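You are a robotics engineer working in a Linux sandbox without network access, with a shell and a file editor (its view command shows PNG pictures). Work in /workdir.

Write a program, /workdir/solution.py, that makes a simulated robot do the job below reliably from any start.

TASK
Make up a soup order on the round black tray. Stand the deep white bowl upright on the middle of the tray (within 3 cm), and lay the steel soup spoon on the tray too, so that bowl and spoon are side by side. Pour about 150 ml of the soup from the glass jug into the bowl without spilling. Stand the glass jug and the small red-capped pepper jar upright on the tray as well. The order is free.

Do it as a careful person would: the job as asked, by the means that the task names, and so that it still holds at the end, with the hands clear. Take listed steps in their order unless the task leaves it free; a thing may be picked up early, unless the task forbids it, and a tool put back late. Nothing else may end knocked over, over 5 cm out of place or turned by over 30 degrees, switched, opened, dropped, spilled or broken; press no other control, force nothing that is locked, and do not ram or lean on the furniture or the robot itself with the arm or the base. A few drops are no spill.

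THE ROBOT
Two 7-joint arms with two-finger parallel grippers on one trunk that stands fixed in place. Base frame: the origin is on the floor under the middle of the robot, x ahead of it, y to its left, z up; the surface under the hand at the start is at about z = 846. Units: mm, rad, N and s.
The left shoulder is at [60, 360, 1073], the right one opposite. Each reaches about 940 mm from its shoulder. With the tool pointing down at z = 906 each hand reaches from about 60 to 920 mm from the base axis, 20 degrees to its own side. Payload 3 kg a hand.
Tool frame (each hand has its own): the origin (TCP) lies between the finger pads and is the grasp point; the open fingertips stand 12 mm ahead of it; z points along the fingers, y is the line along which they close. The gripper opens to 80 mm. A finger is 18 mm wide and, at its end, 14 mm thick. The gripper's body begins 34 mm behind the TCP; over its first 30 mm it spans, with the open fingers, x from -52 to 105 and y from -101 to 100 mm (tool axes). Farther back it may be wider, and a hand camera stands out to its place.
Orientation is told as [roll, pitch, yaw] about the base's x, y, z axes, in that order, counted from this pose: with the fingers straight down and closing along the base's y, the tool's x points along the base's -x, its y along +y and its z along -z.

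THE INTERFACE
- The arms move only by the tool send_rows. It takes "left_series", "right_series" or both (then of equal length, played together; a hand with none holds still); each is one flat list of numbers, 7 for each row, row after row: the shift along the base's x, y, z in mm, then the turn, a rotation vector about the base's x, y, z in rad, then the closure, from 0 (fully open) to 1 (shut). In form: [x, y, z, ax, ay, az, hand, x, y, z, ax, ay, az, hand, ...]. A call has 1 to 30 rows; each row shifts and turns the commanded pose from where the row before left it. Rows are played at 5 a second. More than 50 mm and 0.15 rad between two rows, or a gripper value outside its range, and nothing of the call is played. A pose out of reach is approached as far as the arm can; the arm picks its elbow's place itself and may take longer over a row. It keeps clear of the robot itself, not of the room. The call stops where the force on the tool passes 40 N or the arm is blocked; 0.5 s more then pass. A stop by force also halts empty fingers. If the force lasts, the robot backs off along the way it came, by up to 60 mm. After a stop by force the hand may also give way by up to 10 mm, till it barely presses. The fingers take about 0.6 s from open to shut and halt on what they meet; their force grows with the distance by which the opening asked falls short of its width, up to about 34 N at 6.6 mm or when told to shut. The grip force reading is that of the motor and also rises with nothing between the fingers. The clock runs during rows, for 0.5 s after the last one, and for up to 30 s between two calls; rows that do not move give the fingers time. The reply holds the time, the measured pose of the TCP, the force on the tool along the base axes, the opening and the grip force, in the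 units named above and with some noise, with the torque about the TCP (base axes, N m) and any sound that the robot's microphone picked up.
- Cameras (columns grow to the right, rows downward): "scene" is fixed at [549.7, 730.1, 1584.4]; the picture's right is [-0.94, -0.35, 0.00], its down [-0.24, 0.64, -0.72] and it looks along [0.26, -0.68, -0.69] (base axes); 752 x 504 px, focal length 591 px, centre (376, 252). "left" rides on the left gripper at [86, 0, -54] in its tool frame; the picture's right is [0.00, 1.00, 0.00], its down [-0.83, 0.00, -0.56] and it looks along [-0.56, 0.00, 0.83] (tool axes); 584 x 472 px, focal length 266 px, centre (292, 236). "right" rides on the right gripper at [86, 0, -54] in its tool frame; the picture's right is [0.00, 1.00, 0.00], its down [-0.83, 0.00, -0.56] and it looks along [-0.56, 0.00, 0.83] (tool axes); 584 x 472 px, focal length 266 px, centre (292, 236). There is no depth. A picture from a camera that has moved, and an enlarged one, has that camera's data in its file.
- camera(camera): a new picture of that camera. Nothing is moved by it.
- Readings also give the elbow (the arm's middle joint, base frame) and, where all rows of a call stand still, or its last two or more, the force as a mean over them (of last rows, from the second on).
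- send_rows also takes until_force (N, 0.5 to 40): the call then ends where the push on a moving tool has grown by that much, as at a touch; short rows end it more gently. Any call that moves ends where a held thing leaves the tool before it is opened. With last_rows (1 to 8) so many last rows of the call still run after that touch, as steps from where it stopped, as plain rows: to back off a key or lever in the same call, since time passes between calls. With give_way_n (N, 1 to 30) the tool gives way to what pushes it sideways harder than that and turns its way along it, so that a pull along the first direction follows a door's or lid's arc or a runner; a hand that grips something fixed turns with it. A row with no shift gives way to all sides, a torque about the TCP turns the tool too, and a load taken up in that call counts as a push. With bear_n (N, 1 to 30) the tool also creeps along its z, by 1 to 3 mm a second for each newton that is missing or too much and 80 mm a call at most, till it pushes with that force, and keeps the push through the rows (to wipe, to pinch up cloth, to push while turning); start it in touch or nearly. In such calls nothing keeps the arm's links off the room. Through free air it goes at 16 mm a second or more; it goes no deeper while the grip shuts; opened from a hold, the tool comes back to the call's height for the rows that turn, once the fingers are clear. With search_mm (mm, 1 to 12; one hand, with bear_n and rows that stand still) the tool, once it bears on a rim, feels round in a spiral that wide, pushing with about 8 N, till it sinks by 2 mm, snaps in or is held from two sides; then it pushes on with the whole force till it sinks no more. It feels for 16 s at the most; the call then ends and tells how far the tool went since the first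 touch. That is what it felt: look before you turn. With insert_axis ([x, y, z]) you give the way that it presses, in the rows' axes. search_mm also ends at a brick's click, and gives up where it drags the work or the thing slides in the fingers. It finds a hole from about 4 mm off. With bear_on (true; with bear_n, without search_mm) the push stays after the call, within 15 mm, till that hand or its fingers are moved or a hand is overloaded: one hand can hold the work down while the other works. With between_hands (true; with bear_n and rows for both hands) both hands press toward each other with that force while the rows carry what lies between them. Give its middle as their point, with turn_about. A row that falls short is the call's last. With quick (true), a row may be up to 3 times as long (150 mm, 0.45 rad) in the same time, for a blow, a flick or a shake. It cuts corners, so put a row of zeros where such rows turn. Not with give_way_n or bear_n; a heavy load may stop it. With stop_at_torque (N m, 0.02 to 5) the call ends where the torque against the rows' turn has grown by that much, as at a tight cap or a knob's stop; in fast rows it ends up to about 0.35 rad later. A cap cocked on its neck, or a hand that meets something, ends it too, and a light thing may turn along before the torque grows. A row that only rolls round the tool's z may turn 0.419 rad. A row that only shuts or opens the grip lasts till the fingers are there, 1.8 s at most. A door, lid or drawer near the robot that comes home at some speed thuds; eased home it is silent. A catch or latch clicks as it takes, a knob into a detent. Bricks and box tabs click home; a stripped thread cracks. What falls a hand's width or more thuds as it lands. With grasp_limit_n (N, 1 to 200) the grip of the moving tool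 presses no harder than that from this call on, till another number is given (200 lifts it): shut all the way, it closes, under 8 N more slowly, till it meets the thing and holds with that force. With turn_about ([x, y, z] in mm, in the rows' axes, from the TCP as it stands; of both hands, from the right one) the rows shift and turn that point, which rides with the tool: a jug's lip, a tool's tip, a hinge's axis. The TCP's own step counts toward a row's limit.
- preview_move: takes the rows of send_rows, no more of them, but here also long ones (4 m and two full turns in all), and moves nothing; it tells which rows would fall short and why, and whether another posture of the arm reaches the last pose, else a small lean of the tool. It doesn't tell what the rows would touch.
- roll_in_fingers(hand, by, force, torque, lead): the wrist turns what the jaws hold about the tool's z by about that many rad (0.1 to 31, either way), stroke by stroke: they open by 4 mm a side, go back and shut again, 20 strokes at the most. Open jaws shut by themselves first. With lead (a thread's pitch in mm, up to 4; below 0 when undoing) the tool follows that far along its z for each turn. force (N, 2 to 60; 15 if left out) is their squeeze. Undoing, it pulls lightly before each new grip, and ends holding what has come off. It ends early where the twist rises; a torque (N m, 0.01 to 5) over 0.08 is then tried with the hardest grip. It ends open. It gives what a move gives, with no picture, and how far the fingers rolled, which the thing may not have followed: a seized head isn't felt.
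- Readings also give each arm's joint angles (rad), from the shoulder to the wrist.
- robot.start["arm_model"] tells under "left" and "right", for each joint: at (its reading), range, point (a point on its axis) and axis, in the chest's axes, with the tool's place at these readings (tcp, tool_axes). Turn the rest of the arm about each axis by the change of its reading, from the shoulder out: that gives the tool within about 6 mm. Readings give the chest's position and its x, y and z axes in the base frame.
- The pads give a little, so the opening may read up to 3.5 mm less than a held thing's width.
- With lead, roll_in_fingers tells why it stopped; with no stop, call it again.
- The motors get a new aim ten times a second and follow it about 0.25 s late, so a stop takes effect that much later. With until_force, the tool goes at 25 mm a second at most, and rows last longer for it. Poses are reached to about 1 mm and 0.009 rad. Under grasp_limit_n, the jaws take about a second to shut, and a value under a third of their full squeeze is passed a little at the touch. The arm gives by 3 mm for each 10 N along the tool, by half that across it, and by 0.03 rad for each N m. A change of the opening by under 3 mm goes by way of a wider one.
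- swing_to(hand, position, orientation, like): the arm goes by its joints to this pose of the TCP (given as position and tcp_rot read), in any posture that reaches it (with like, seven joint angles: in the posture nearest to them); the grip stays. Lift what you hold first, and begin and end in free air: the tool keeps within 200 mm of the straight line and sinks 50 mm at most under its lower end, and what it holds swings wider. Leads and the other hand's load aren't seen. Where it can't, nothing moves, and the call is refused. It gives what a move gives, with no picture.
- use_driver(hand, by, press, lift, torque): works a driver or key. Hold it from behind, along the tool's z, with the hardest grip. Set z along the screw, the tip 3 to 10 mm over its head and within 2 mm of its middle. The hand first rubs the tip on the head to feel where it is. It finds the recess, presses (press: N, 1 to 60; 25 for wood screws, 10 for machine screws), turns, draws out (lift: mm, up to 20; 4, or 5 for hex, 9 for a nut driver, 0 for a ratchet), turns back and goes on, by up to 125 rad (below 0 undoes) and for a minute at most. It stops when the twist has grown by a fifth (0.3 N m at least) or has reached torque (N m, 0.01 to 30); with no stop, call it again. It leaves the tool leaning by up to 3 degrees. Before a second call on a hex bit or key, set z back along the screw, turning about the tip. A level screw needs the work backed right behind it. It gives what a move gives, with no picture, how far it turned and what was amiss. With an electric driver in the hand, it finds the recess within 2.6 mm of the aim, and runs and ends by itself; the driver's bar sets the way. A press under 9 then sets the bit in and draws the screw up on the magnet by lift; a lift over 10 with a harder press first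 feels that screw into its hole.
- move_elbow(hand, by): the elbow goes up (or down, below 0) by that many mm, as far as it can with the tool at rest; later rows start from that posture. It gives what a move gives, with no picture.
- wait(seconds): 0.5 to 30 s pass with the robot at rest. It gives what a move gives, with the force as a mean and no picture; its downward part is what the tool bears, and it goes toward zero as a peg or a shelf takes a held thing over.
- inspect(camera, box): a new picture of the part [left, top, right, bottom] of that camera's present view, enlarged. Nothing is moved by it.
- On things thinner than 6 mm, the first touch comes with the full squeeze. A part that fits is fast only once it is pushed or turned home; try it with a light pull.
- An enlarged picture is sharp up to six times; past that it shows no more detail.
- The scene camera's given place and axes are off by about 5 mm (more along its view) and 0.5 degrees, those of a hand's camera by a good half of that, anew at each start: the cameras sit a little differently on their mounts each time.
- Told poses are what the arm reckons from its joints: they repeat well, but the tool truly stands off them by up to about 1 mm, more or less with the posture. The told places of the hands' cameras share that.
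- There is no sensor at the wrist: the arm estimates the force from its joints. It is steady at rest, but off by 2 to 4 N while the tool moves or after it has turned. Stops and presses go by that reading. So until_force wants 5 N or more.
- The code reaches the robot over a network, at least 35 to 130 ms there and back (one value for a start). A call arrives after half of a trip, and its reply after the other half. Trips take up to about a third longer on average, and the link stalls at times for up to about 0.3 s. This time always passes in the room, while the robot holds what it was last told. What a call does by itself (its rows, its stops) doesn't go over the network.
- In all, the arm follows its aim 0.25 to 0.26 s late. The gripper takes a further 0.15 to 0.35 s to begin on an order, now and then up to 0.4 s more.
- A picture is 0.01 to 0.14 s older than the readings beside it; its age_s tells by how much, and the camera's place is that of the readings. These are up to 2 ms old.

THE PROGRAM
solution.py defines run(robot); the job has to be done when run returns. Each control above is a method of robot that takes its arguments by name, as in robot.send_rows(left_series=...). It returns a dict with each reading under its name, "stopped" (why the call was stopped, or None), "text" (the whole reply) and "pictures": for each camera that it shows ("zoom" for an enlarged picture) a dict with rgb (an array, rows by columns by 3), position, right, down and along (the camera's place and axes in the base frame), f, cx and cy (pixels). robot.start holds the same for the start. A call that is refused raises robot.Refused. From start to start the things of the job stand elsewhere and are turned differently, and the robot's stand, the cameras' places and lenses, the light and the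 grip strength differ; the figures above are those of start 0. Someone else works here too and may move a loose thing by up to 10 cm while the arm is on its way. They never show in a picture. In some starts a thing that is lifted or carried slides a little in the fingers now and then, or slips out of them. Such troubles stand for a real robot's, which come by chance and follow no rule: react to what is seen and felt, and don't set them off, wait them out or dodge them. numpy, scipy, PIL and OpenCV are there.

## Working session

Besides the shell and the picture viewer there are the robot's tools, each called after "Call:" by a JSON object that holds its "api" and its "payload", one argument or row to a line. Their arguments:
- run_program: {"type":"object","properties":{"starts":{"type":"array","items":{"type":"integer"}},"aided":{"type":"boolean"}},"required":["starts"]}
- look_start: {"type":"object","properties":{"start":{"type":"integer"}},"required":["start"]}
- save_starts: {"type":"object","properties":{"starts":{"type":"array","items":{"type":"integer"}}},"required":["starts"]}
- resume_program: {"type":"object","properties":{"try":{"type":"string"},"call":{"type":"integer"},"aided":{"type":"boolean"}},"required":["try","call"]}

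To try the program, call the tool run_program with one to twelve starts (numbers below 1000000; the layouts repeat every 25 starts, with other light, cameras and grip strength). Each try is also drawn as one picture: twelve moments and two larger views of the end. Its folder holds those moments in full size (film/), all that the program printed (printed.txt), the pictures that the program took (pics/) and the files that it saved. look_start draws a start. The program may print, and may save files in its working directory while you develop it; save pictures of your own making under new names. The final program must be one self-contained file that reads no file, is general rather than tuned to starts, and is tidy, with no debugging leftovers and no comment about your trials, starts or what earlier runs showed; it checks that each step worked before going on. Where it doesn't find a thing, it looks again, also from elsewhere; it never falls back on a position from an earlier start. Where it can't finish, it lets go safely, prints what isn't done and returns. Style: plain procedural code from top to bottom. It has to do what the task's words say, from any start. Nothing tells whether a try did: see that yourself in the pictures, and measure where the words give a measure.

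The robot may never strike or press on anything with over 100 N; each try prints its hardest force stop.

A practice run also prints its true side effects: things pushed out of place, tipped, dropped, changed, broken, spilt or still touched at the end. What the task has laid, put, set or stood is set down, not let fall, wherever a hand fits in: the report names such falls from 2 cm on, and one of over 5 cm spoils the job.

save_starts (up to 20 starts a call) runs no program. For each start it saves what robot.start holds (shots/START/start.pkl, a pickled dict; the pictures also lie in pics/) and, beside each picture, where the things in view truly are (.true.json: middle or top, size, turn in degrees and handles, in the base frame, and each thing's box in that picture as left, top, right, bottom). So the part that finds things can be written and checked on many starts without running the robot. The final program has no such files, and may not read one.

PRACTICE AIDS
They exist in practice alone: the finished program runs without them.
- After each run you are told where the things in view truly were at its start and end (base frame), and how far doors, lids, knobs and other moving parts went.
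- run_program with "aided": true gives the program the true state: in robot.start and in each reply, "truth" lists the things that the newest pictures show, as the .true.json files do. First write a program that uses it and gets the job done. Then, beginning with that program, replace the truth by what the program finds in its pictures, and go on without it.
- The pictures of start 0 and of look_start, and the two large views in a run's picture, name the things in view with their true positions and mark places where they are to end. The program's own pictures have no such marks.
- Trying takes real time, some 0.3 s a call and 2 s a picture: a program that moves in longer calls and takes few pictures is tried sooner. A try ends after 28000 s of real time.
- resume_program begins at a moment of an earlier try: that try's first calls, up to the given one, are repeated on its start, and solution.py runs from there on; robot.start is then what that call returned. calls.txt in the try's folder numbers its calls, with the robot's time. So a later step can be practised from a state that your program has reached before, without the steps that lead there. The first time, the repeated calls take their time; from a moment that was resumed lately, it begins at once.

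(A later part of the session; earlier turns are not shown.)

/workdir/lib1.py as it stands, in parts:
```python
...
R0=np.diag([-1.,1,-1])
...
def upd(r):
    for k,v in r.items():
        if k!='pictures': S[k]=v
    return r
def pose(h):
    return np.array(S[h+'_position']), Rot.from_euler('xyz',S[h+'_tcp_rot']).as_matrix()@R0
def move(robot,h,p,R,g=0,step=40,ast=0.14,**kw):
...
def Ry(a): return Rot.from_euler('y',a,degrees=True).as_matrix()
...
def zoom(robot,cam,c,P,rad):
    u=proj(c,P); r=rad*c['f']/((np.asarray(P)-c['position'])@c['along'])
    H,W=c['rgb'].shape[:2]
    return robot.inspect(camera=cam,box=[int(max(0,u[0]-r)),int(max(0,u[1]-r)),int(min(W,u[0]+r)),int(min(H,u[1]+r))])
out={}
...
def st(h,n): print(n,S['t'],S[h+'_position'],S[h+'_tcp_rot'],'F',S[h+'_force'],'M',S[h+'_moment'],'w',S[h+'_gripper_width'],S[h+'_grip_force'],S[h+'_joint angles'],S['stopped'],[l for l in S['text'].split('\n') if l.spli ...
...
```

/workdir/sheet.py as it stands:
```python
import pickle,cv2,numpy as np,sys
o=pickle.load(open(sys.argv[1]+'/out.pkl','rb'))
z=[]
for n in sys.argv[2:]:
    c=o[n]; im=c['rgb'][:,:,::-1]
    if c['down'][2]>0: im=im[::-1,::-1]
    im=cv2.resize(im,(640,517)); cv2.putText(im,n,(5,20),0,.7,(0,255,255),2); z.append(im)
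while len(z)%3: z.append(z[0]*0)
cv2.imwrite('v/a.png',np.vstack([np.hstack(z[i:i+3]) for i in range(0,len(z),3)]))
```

View /workdir/v/a.png

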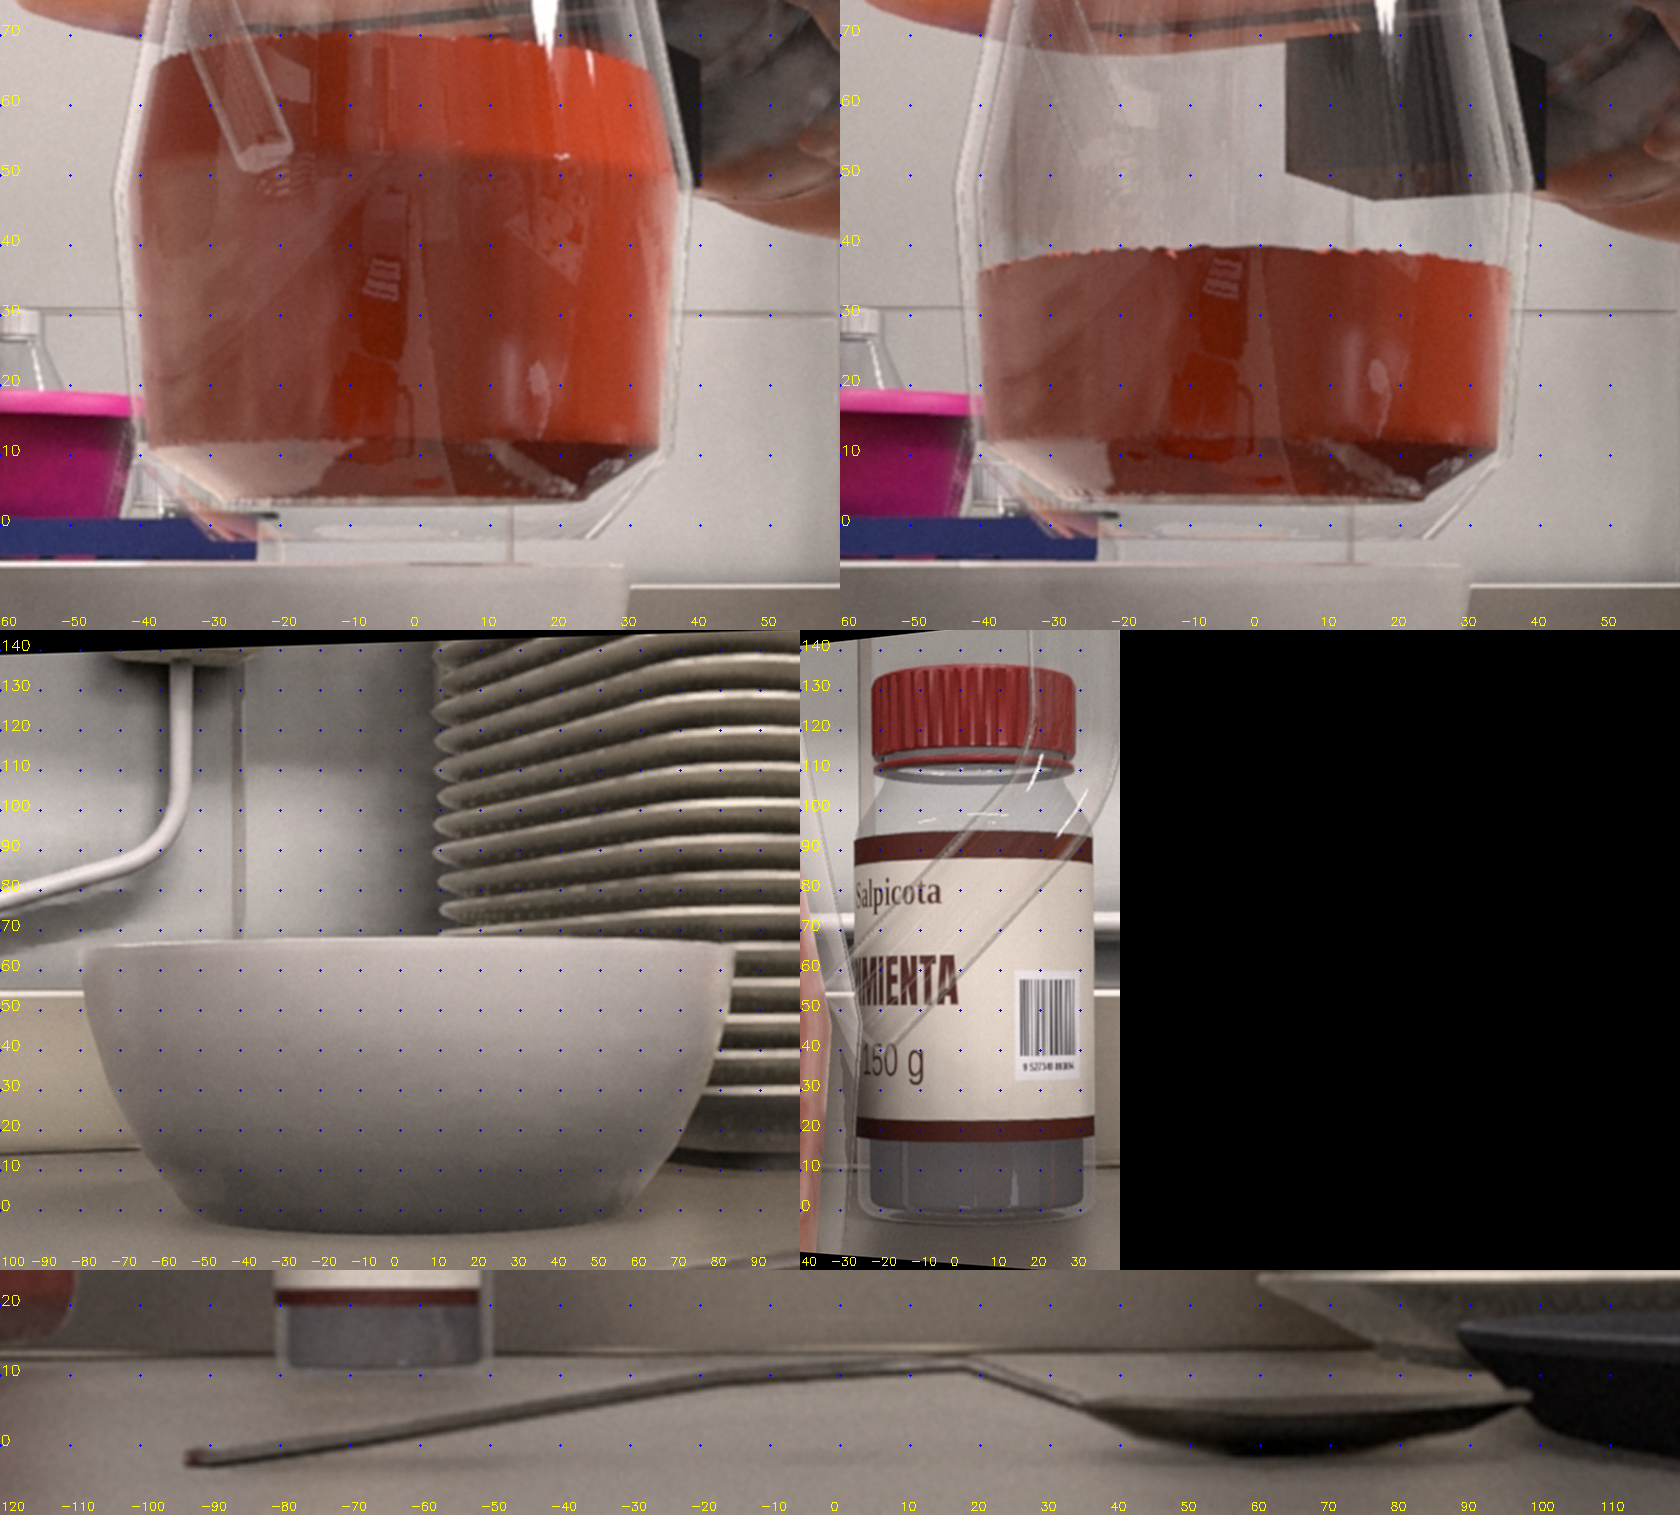

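```bash
cd /workdir; df -h . | tail -1; cat lib1.py > solution.py; cat >> solution.py <<'E'
import json
def run(robot):
    upd(robot.start)
    tr={t['name']:t for t in robot.start['truth']}
    T=np.array(tr['round serving tray']['centre']); Jc=np.array(tr['small glass jug']['centre'])
    r=robot.preview_move(left_series=[100,0,0,0,0,0,0, 500,0,0,0,0,0,0, -500,0,0,0,0,3,0]); print({k:v for k,v in r.items() if k!='truth'})
    r=robot.preview_move(left_series=[10,0,0,0,0,0,0]); print(r['text'])
    def tk(name,h):
        r=robot.camera(camera=h); c=r['pictures'][h]; c['truth']=r['truth']; c['pose']=pose(h); c['hand']=h; out[name]=c; return c
    for h in robot.start['pictures']: out['start_'+h]=dict(robot.start['pictures'][h],truth=robot.start['truth'],hand=h,pose=pose(h) if h!='scene' else None)
    def park(h):
        s=1 if h=='left' else -1
        move(robot,h,[450,480*s,1160],R0,step=48)
    last='left'
    for i,dy in enumerate((0,220,420,600)):
        h='left' if T[1]+dy>0 else 'right'
        if h!=last: park(last)
        last=h
        move(robot,h,[T[0]-40,T[1]+dy,1160],R0,step=48); tk(f's{i}',h)
    for i,dy in enumerate((120,0,-120)):
        h='left' if Jc[1]+dy>0 else 'right'
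        if h!=last: park(last)
        last=h
        move(robot,h,[Jc[0]+40,Jc[1]+dy,1100],Ry(10)@R0,step=48); c=tk(f'j{i}',h)
        out[f'jz{i}']=dict(zoom(robot,h,c,Jc,95)['pictures']['zoom'],truth=c['truth'],pose=c['pose'],hand=h)
    r=upd(robot.swing_to(hand=h,position=[450,480*(1 if h=='left' else -1),1160],orientation=[0,0,0],like=[-.3,-.4,0,2.2,0,1.3,-.3])); st(h,'swing')
    pickle.dump(out,open('out.pkl','wb'))
E
```

```text
/dev/vda        252G  1.7G   80G   2% /
```

Call:
{"api": "run_program", "payload": {
  "starts": [26,27,31],
  "aided": true
}}

```text
start 26: the program ran to its end; ended at 29 s after 23 calls; force stops 0; side effects: none; picture: runs/009_start26/film.png
truly, at the start (base frame, mm): deep bowl middle [855.0, 4.0, 883.0], turned -90.0 degrees; round serving tray middle [670.0, -255.0, 859.0], turned -90.0 degrees; soup spoon middle [709.0, 85.0, 858.0], turned -91.0 degrees; small glass jug middle [625.0, 102.0, 924.0], turned -100.0 degrees; spice jar middle [877.0, 139.0, 917.0], turned -78.0 degrees; sandwich press switch middle [699.0, 290.0, 878.0], turned to -7.0 degrees (shut -7.0, open 7.0); stove kettle middle [965.0, 15.0, 1490.0], turned 10.0 degrees; sandwich press plate middle [813.0, 400.0, 943.0], turned to -0.0 degrees (shut 0.0, open 100.0)
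truly, at the end (base frame, mm): deep bowl middle [855.0, 4.0, 883.0], turned -90.0 degrees; round serving tray middle [670.0, -255.0, 859.0], turned -90.0 degrees; soup spoon middle [709.0, 85.0, 858.0], turned -91.0 degrees; small glass jug middle [625.0, 102.0, 924.0], turned -100.0 degrees; spice jar middle [877.0, 139.0, 917.0], turned -78.0 degrees; sandwich press switch middle [699.0, 290.0, 878.0], turned to -7.0 degrees (shut -7.0, open 7.0); sandwich press plate middle [813.0, 400.0, 943.0], turned to -0.0 degrees (shut 0.0, open 100.0)
truly, parts that move: sandwich press switch turns from -7 (shut) to 7 (open) degrees: -7 at the start, -7 to -7 on the way, -7 at the end; sandwich press plate turns from 0 (shut) to 100 (open) degrees: -0 at the start, -0 to -0 on the way, -0 at the end
{'stopped': None, 'text': 'left hand would fall short: row 2, 3 (row 2: the arm is stretched; short by 500.0 mm and 0.0 rad; another posture of the arm reaches the last pose)', 'left hand would fall short': 'row 2, 3 (row 2: the arm is stretched; short by 500.0 mm and 0.0 rad; another posture of the arm reaches the last pose)', 'pictures': {}}
every row is in reach
swing 29.3 [450.8, -479.2, 1159.8] [-0.002, 0.002, -0.003] F [1.4, 1.4, 0.8] M [0.01, 0.03, 0.03] w 80.0 0.1 [-0.417, -0.478, 0.101, 2.32, 0.045, 1.299, -0.335] None []

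start 27: the program ran to its end; ended at 20 s after 22 calls; force stops 0; side effects: none; picture: runs/009_start27/film.png
truly, at the start (base frame, mm): deep bowl middle [855.0, -46.0, 883.0], turned -90.0 degrees; round serving tray middle [670.0, -305.0, 859.0], turned -90.0 degrees; soup spoon middle [601.0, 44.0, 858.0], turned -73.0 degrees; small glass jug middle [599.0, 239.0, 924.0], turned -55.0 degrees; spice jar middle [719.0, 32.0, 917.0], turned 97.0 degrees; sandwich press switch middle [699.0, 240.0, 878.0], turned to -7.0 degrees (shut -7.0, open 7.0); sandwich press plate middle [813.0, 350.0, 943.0], turned to -0.0 degrees (shut 0.0, open 100.0)
truly, at the end (base frame, mm): deep bowl middle [855.0, -46.0, 883.0], turned -90.0 degrees; round serving tray middle [670.0, -305.0, 859.0], turned -90.0 degrees; soup spoon middle [601.0, 44.0, 858.0], turned -73.0 degrees; small glass jug middle [599.0, 239.0, 924.0], turned -55.0 degrees; spice jar middle [719.0, 32.0, 917.0], turned 97.0 degrees; sandwich press plate middle [813.0, 350.0, 943.0], turned to -0.0 degrees (shut 0.0, open 100.0); sandwich press switch middle [699.0, 240.0, 878.0], turned to -7.0 degrees (shut -7.0, open 7.0)
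truly, parts that move: sandwich press switch turns from -7 (shut) to 7 (open) degrees: -7 at the start, -7 to -7 on the way, -7 at the end; sandwich press plate turns from 0 (shut) to 100 (open) degrees: -0 at the start, -0 to -0 on the way, -0 at the end
{'stopped': None, 'text': 'left hand would fall short: row 2, 3 (row 2: the arm is stretched; short by 346.0 mm and 0.0 rad; another posture of the arm reaches the last pose)', 'left hand would fall short': 'row 2, 3 (row 2: the arm is stretched; short by 346.0 mm and 0.0 rad; another posture of the arm reaches the last pose)', 'pictures': {}}
every row is in reach
swing 20.0 [449.6, 480.0, 1160.4] [0.0, 0.0, 0.003] F [1.2, 0.0, 0.0] M [-0.03, -0.12, -0.13] w 80.0 0.1 [-0.417, -0.48, 0.099, 2.323, 0.049, 1.299, -0.339] None []

start 31: the program ran to its end; ended at 20 s after 22 calls; force stops 0; side effects: none; picture: runs/009_start31/film.png
truly, at the start (base frame, mm): deep bowl middle [855.0, 54.0, 883.0], turned -90.0 degrees; round serving tray middle [670.0, -205.0, 859.0], turned -90.0 degrees; soup spoon middle [641.0, 33.0, 858.0], turned -6.0 degrees; small glass jug middle [592.0, 437.0, 924.0], turned 128.0 degrees; spice jar middle [631.0, 124.0, 917.0], turned -97.0 degrees; sandwich press switch middle [699.0, 340.0, 878.0], turned to -7.0 degrees (shut -7.0, open 7.0); sandwich press plate middle [813.0, 450.0, 943.0], turned to -0.0 degrees (shut 0.0, open 100.0); oblong plate middle [972.0, -199.0, 1053.0], turned -89.0 degrees; sandwich press middle [836.0, 450.0, 884.0], turned -90.0 degrees; oblong plate middle [973.0, -197.0, 1042.0], turned -89.0 degrees; oblong plate middle [973.0, -200.0, 1032.0], turned -89.0 degrees; oblong plate middle [973.0, -197.0, 1021.0], turned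 -91.0 degrees; oblong plate middle [970.0, -198.0, 1010.0], turned -91.0 degrees; oblong plate middle [974.0, -197.0, 1000.0], turned -91.0 degrees; side plate middle [971.0, 351.0, 1388.0], turned -90.0 degrees; side plate middle [969.0, 349.0, 1397.0], turned -90.0 degrees
truly, at the end (base frame, mm): deep bowl middle [855.0, 54.0, 883.0], turned -90.0 degrees; round serving tray middle [670.0, -205.0, 859.0], turned -90.0 degrees; soup spoon middle [641.0, 33.0, 858.0], turned -6.0 degrees; small glass jug middle [592.0, 437.0, 924.0], turned 128.0 degrees; spice jar middle [631.0, 124.0, 917.0], turned -97.0 degrees; sandwich press switch middle [699.0, 340.0, 878.0], turned to -7.0 degrees (shut -7.0, open 7.0); sandwich press plate middle [813.0, 450.0, 943.0], turned to -0.0 degrees (shut 0.0, open 100.0)
truly, parts that move: sandwich press switch turns from -7 (shut) to 7 (open) degrees: -7 at the start, -7 to -7 on the way, -7 at the end; sandwich press plate turns from 0 (shut) to 100 (open) degrees: -0 at the start, -0 to -0 on the way, -0 at the end; toaster browning dial turns from 0 (shut) to 250 (open) degrees: 100 at the start, 100 to 100 on the way, 100 at the end; toaster cancel button slides from 0 (shut) to 2 (open) mm: -0 at the start, -0 to -0 on the way, -0 at the end
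{'stopped': None, 'text': 'left hand would fall short: row 2, 3 (row 2: the arm is stretched; short by 423.0 mm and 0.0 rad; another posture of the arm reaches the last pose)', 'left hand would fall short': 'row 2, 3 (row 2: the arm is stretched; short by 423.0 mm and 0.0 rad; another posture of the arm reaches the last pose)', 'pictures': {}}
every row is in reach
swing 20.1 [450.2, 480.7, 1160.3] [-0.004, -0.002, 0.0] F [1.1, 1.6, 2.5] M [-0.21, 0.11, 0.22] w 80.0 0.0 [-0.417, -0.478, 0.098, 2.321, 0.049, 1.297, -0.346] None []
```

```bash
cd /workdir; python3 sheet.py runs/*_start27 s0 s1 s2 s3 j1 j2 jz0 jz1 jz2
```

```text
(no output)
```

View /workdir/v/a.png

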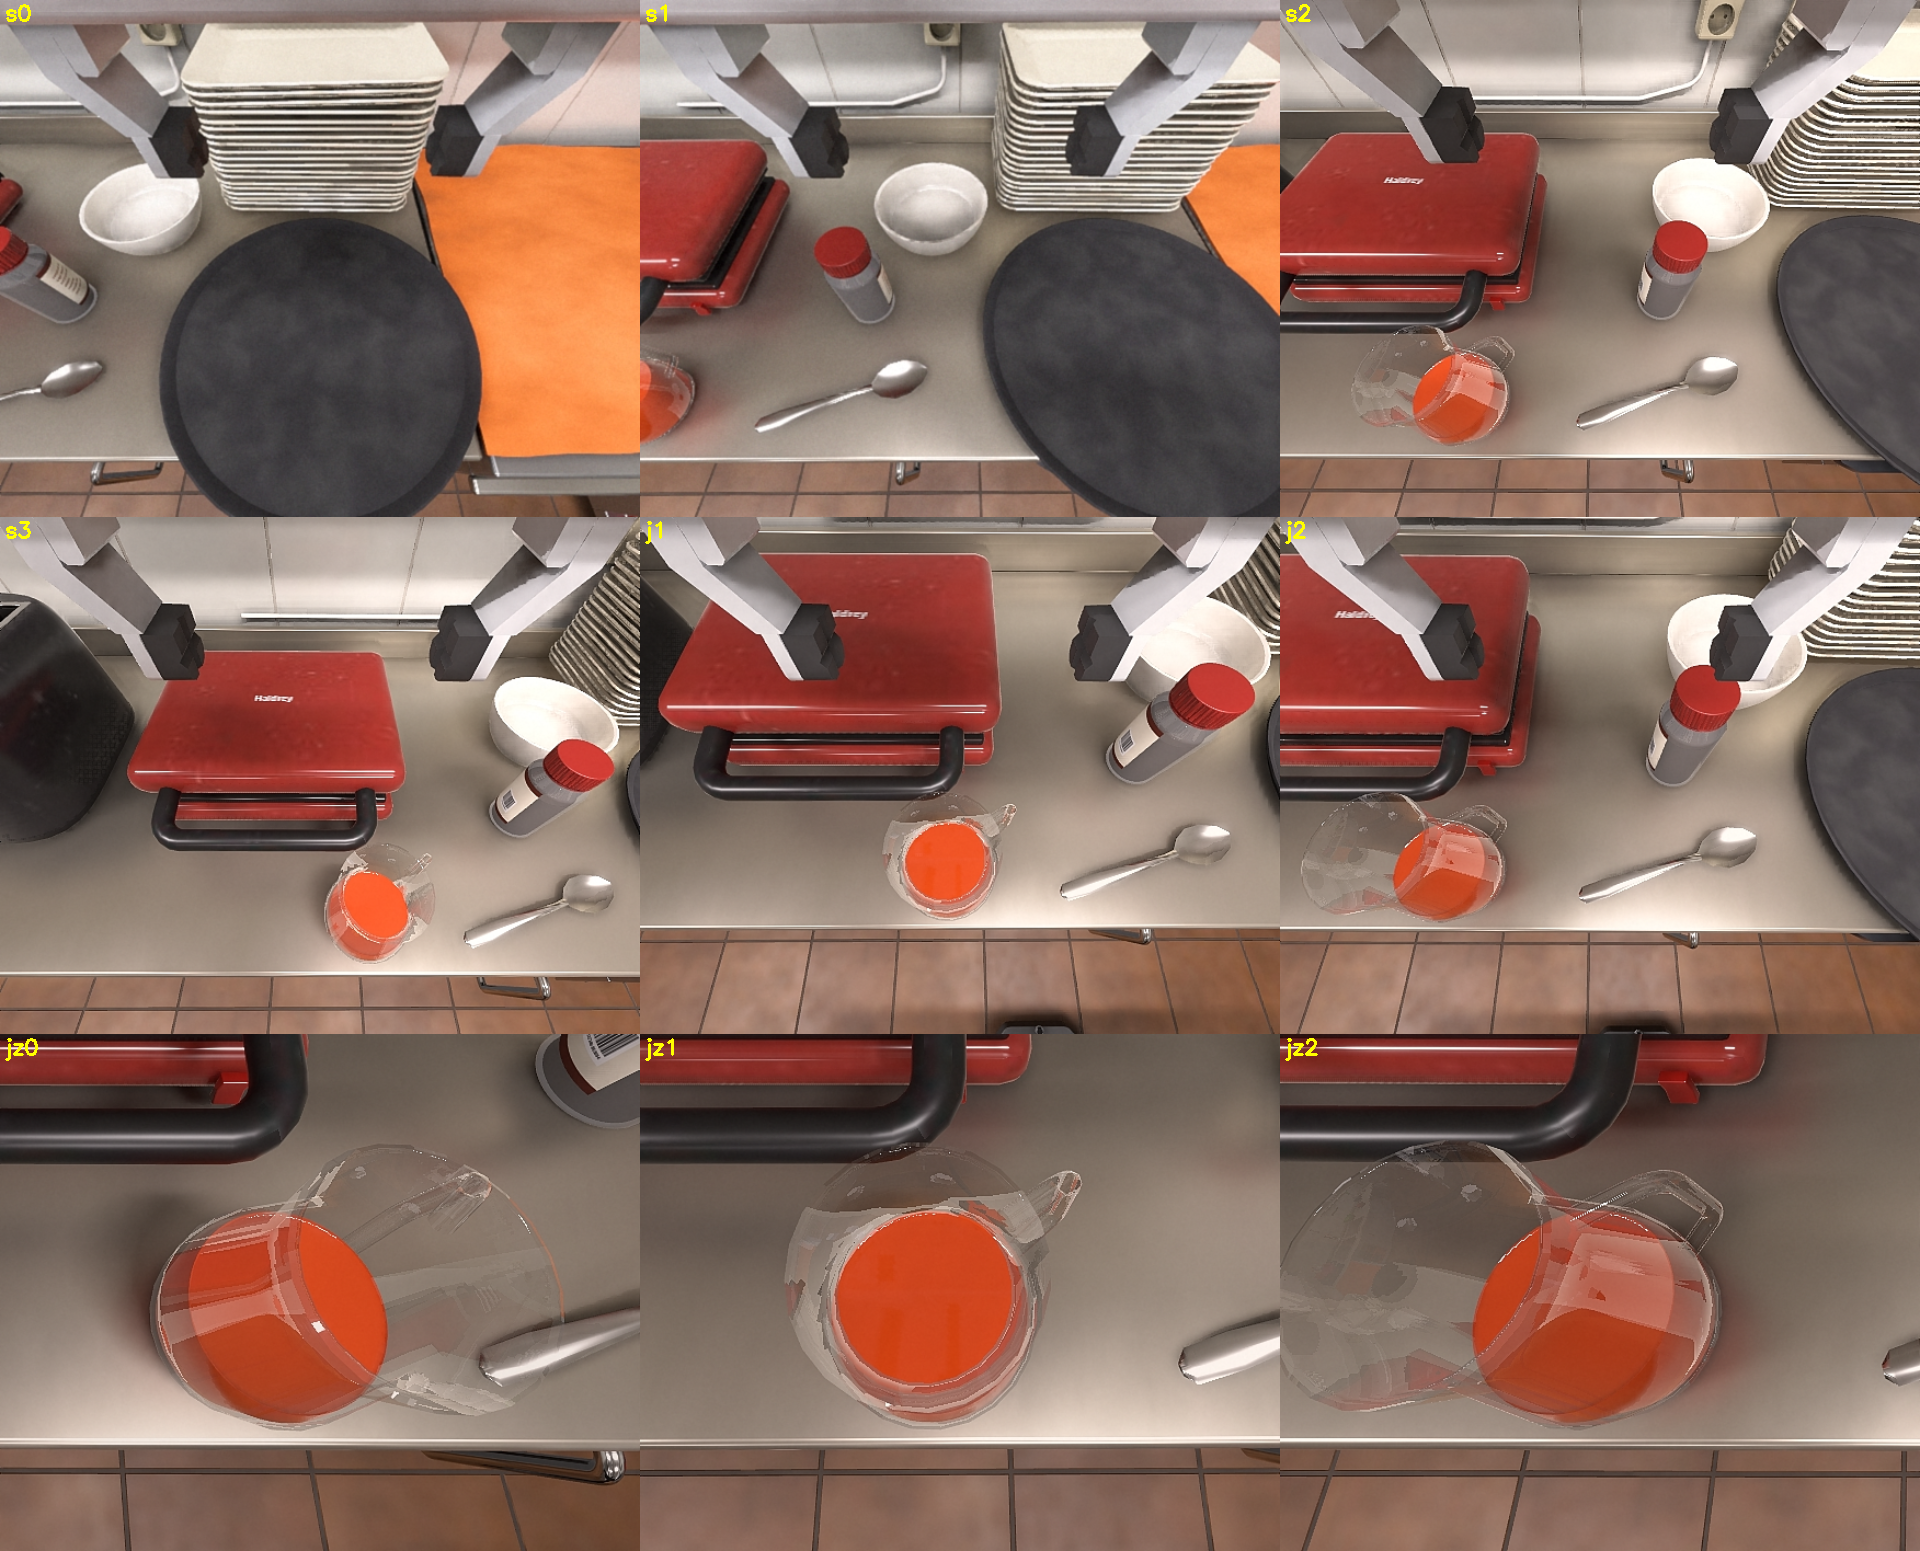

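```bash
cd /workdir; sed -i '/preview_move/d; /swing_to/d' solution.py
```

```text
(no output)
```

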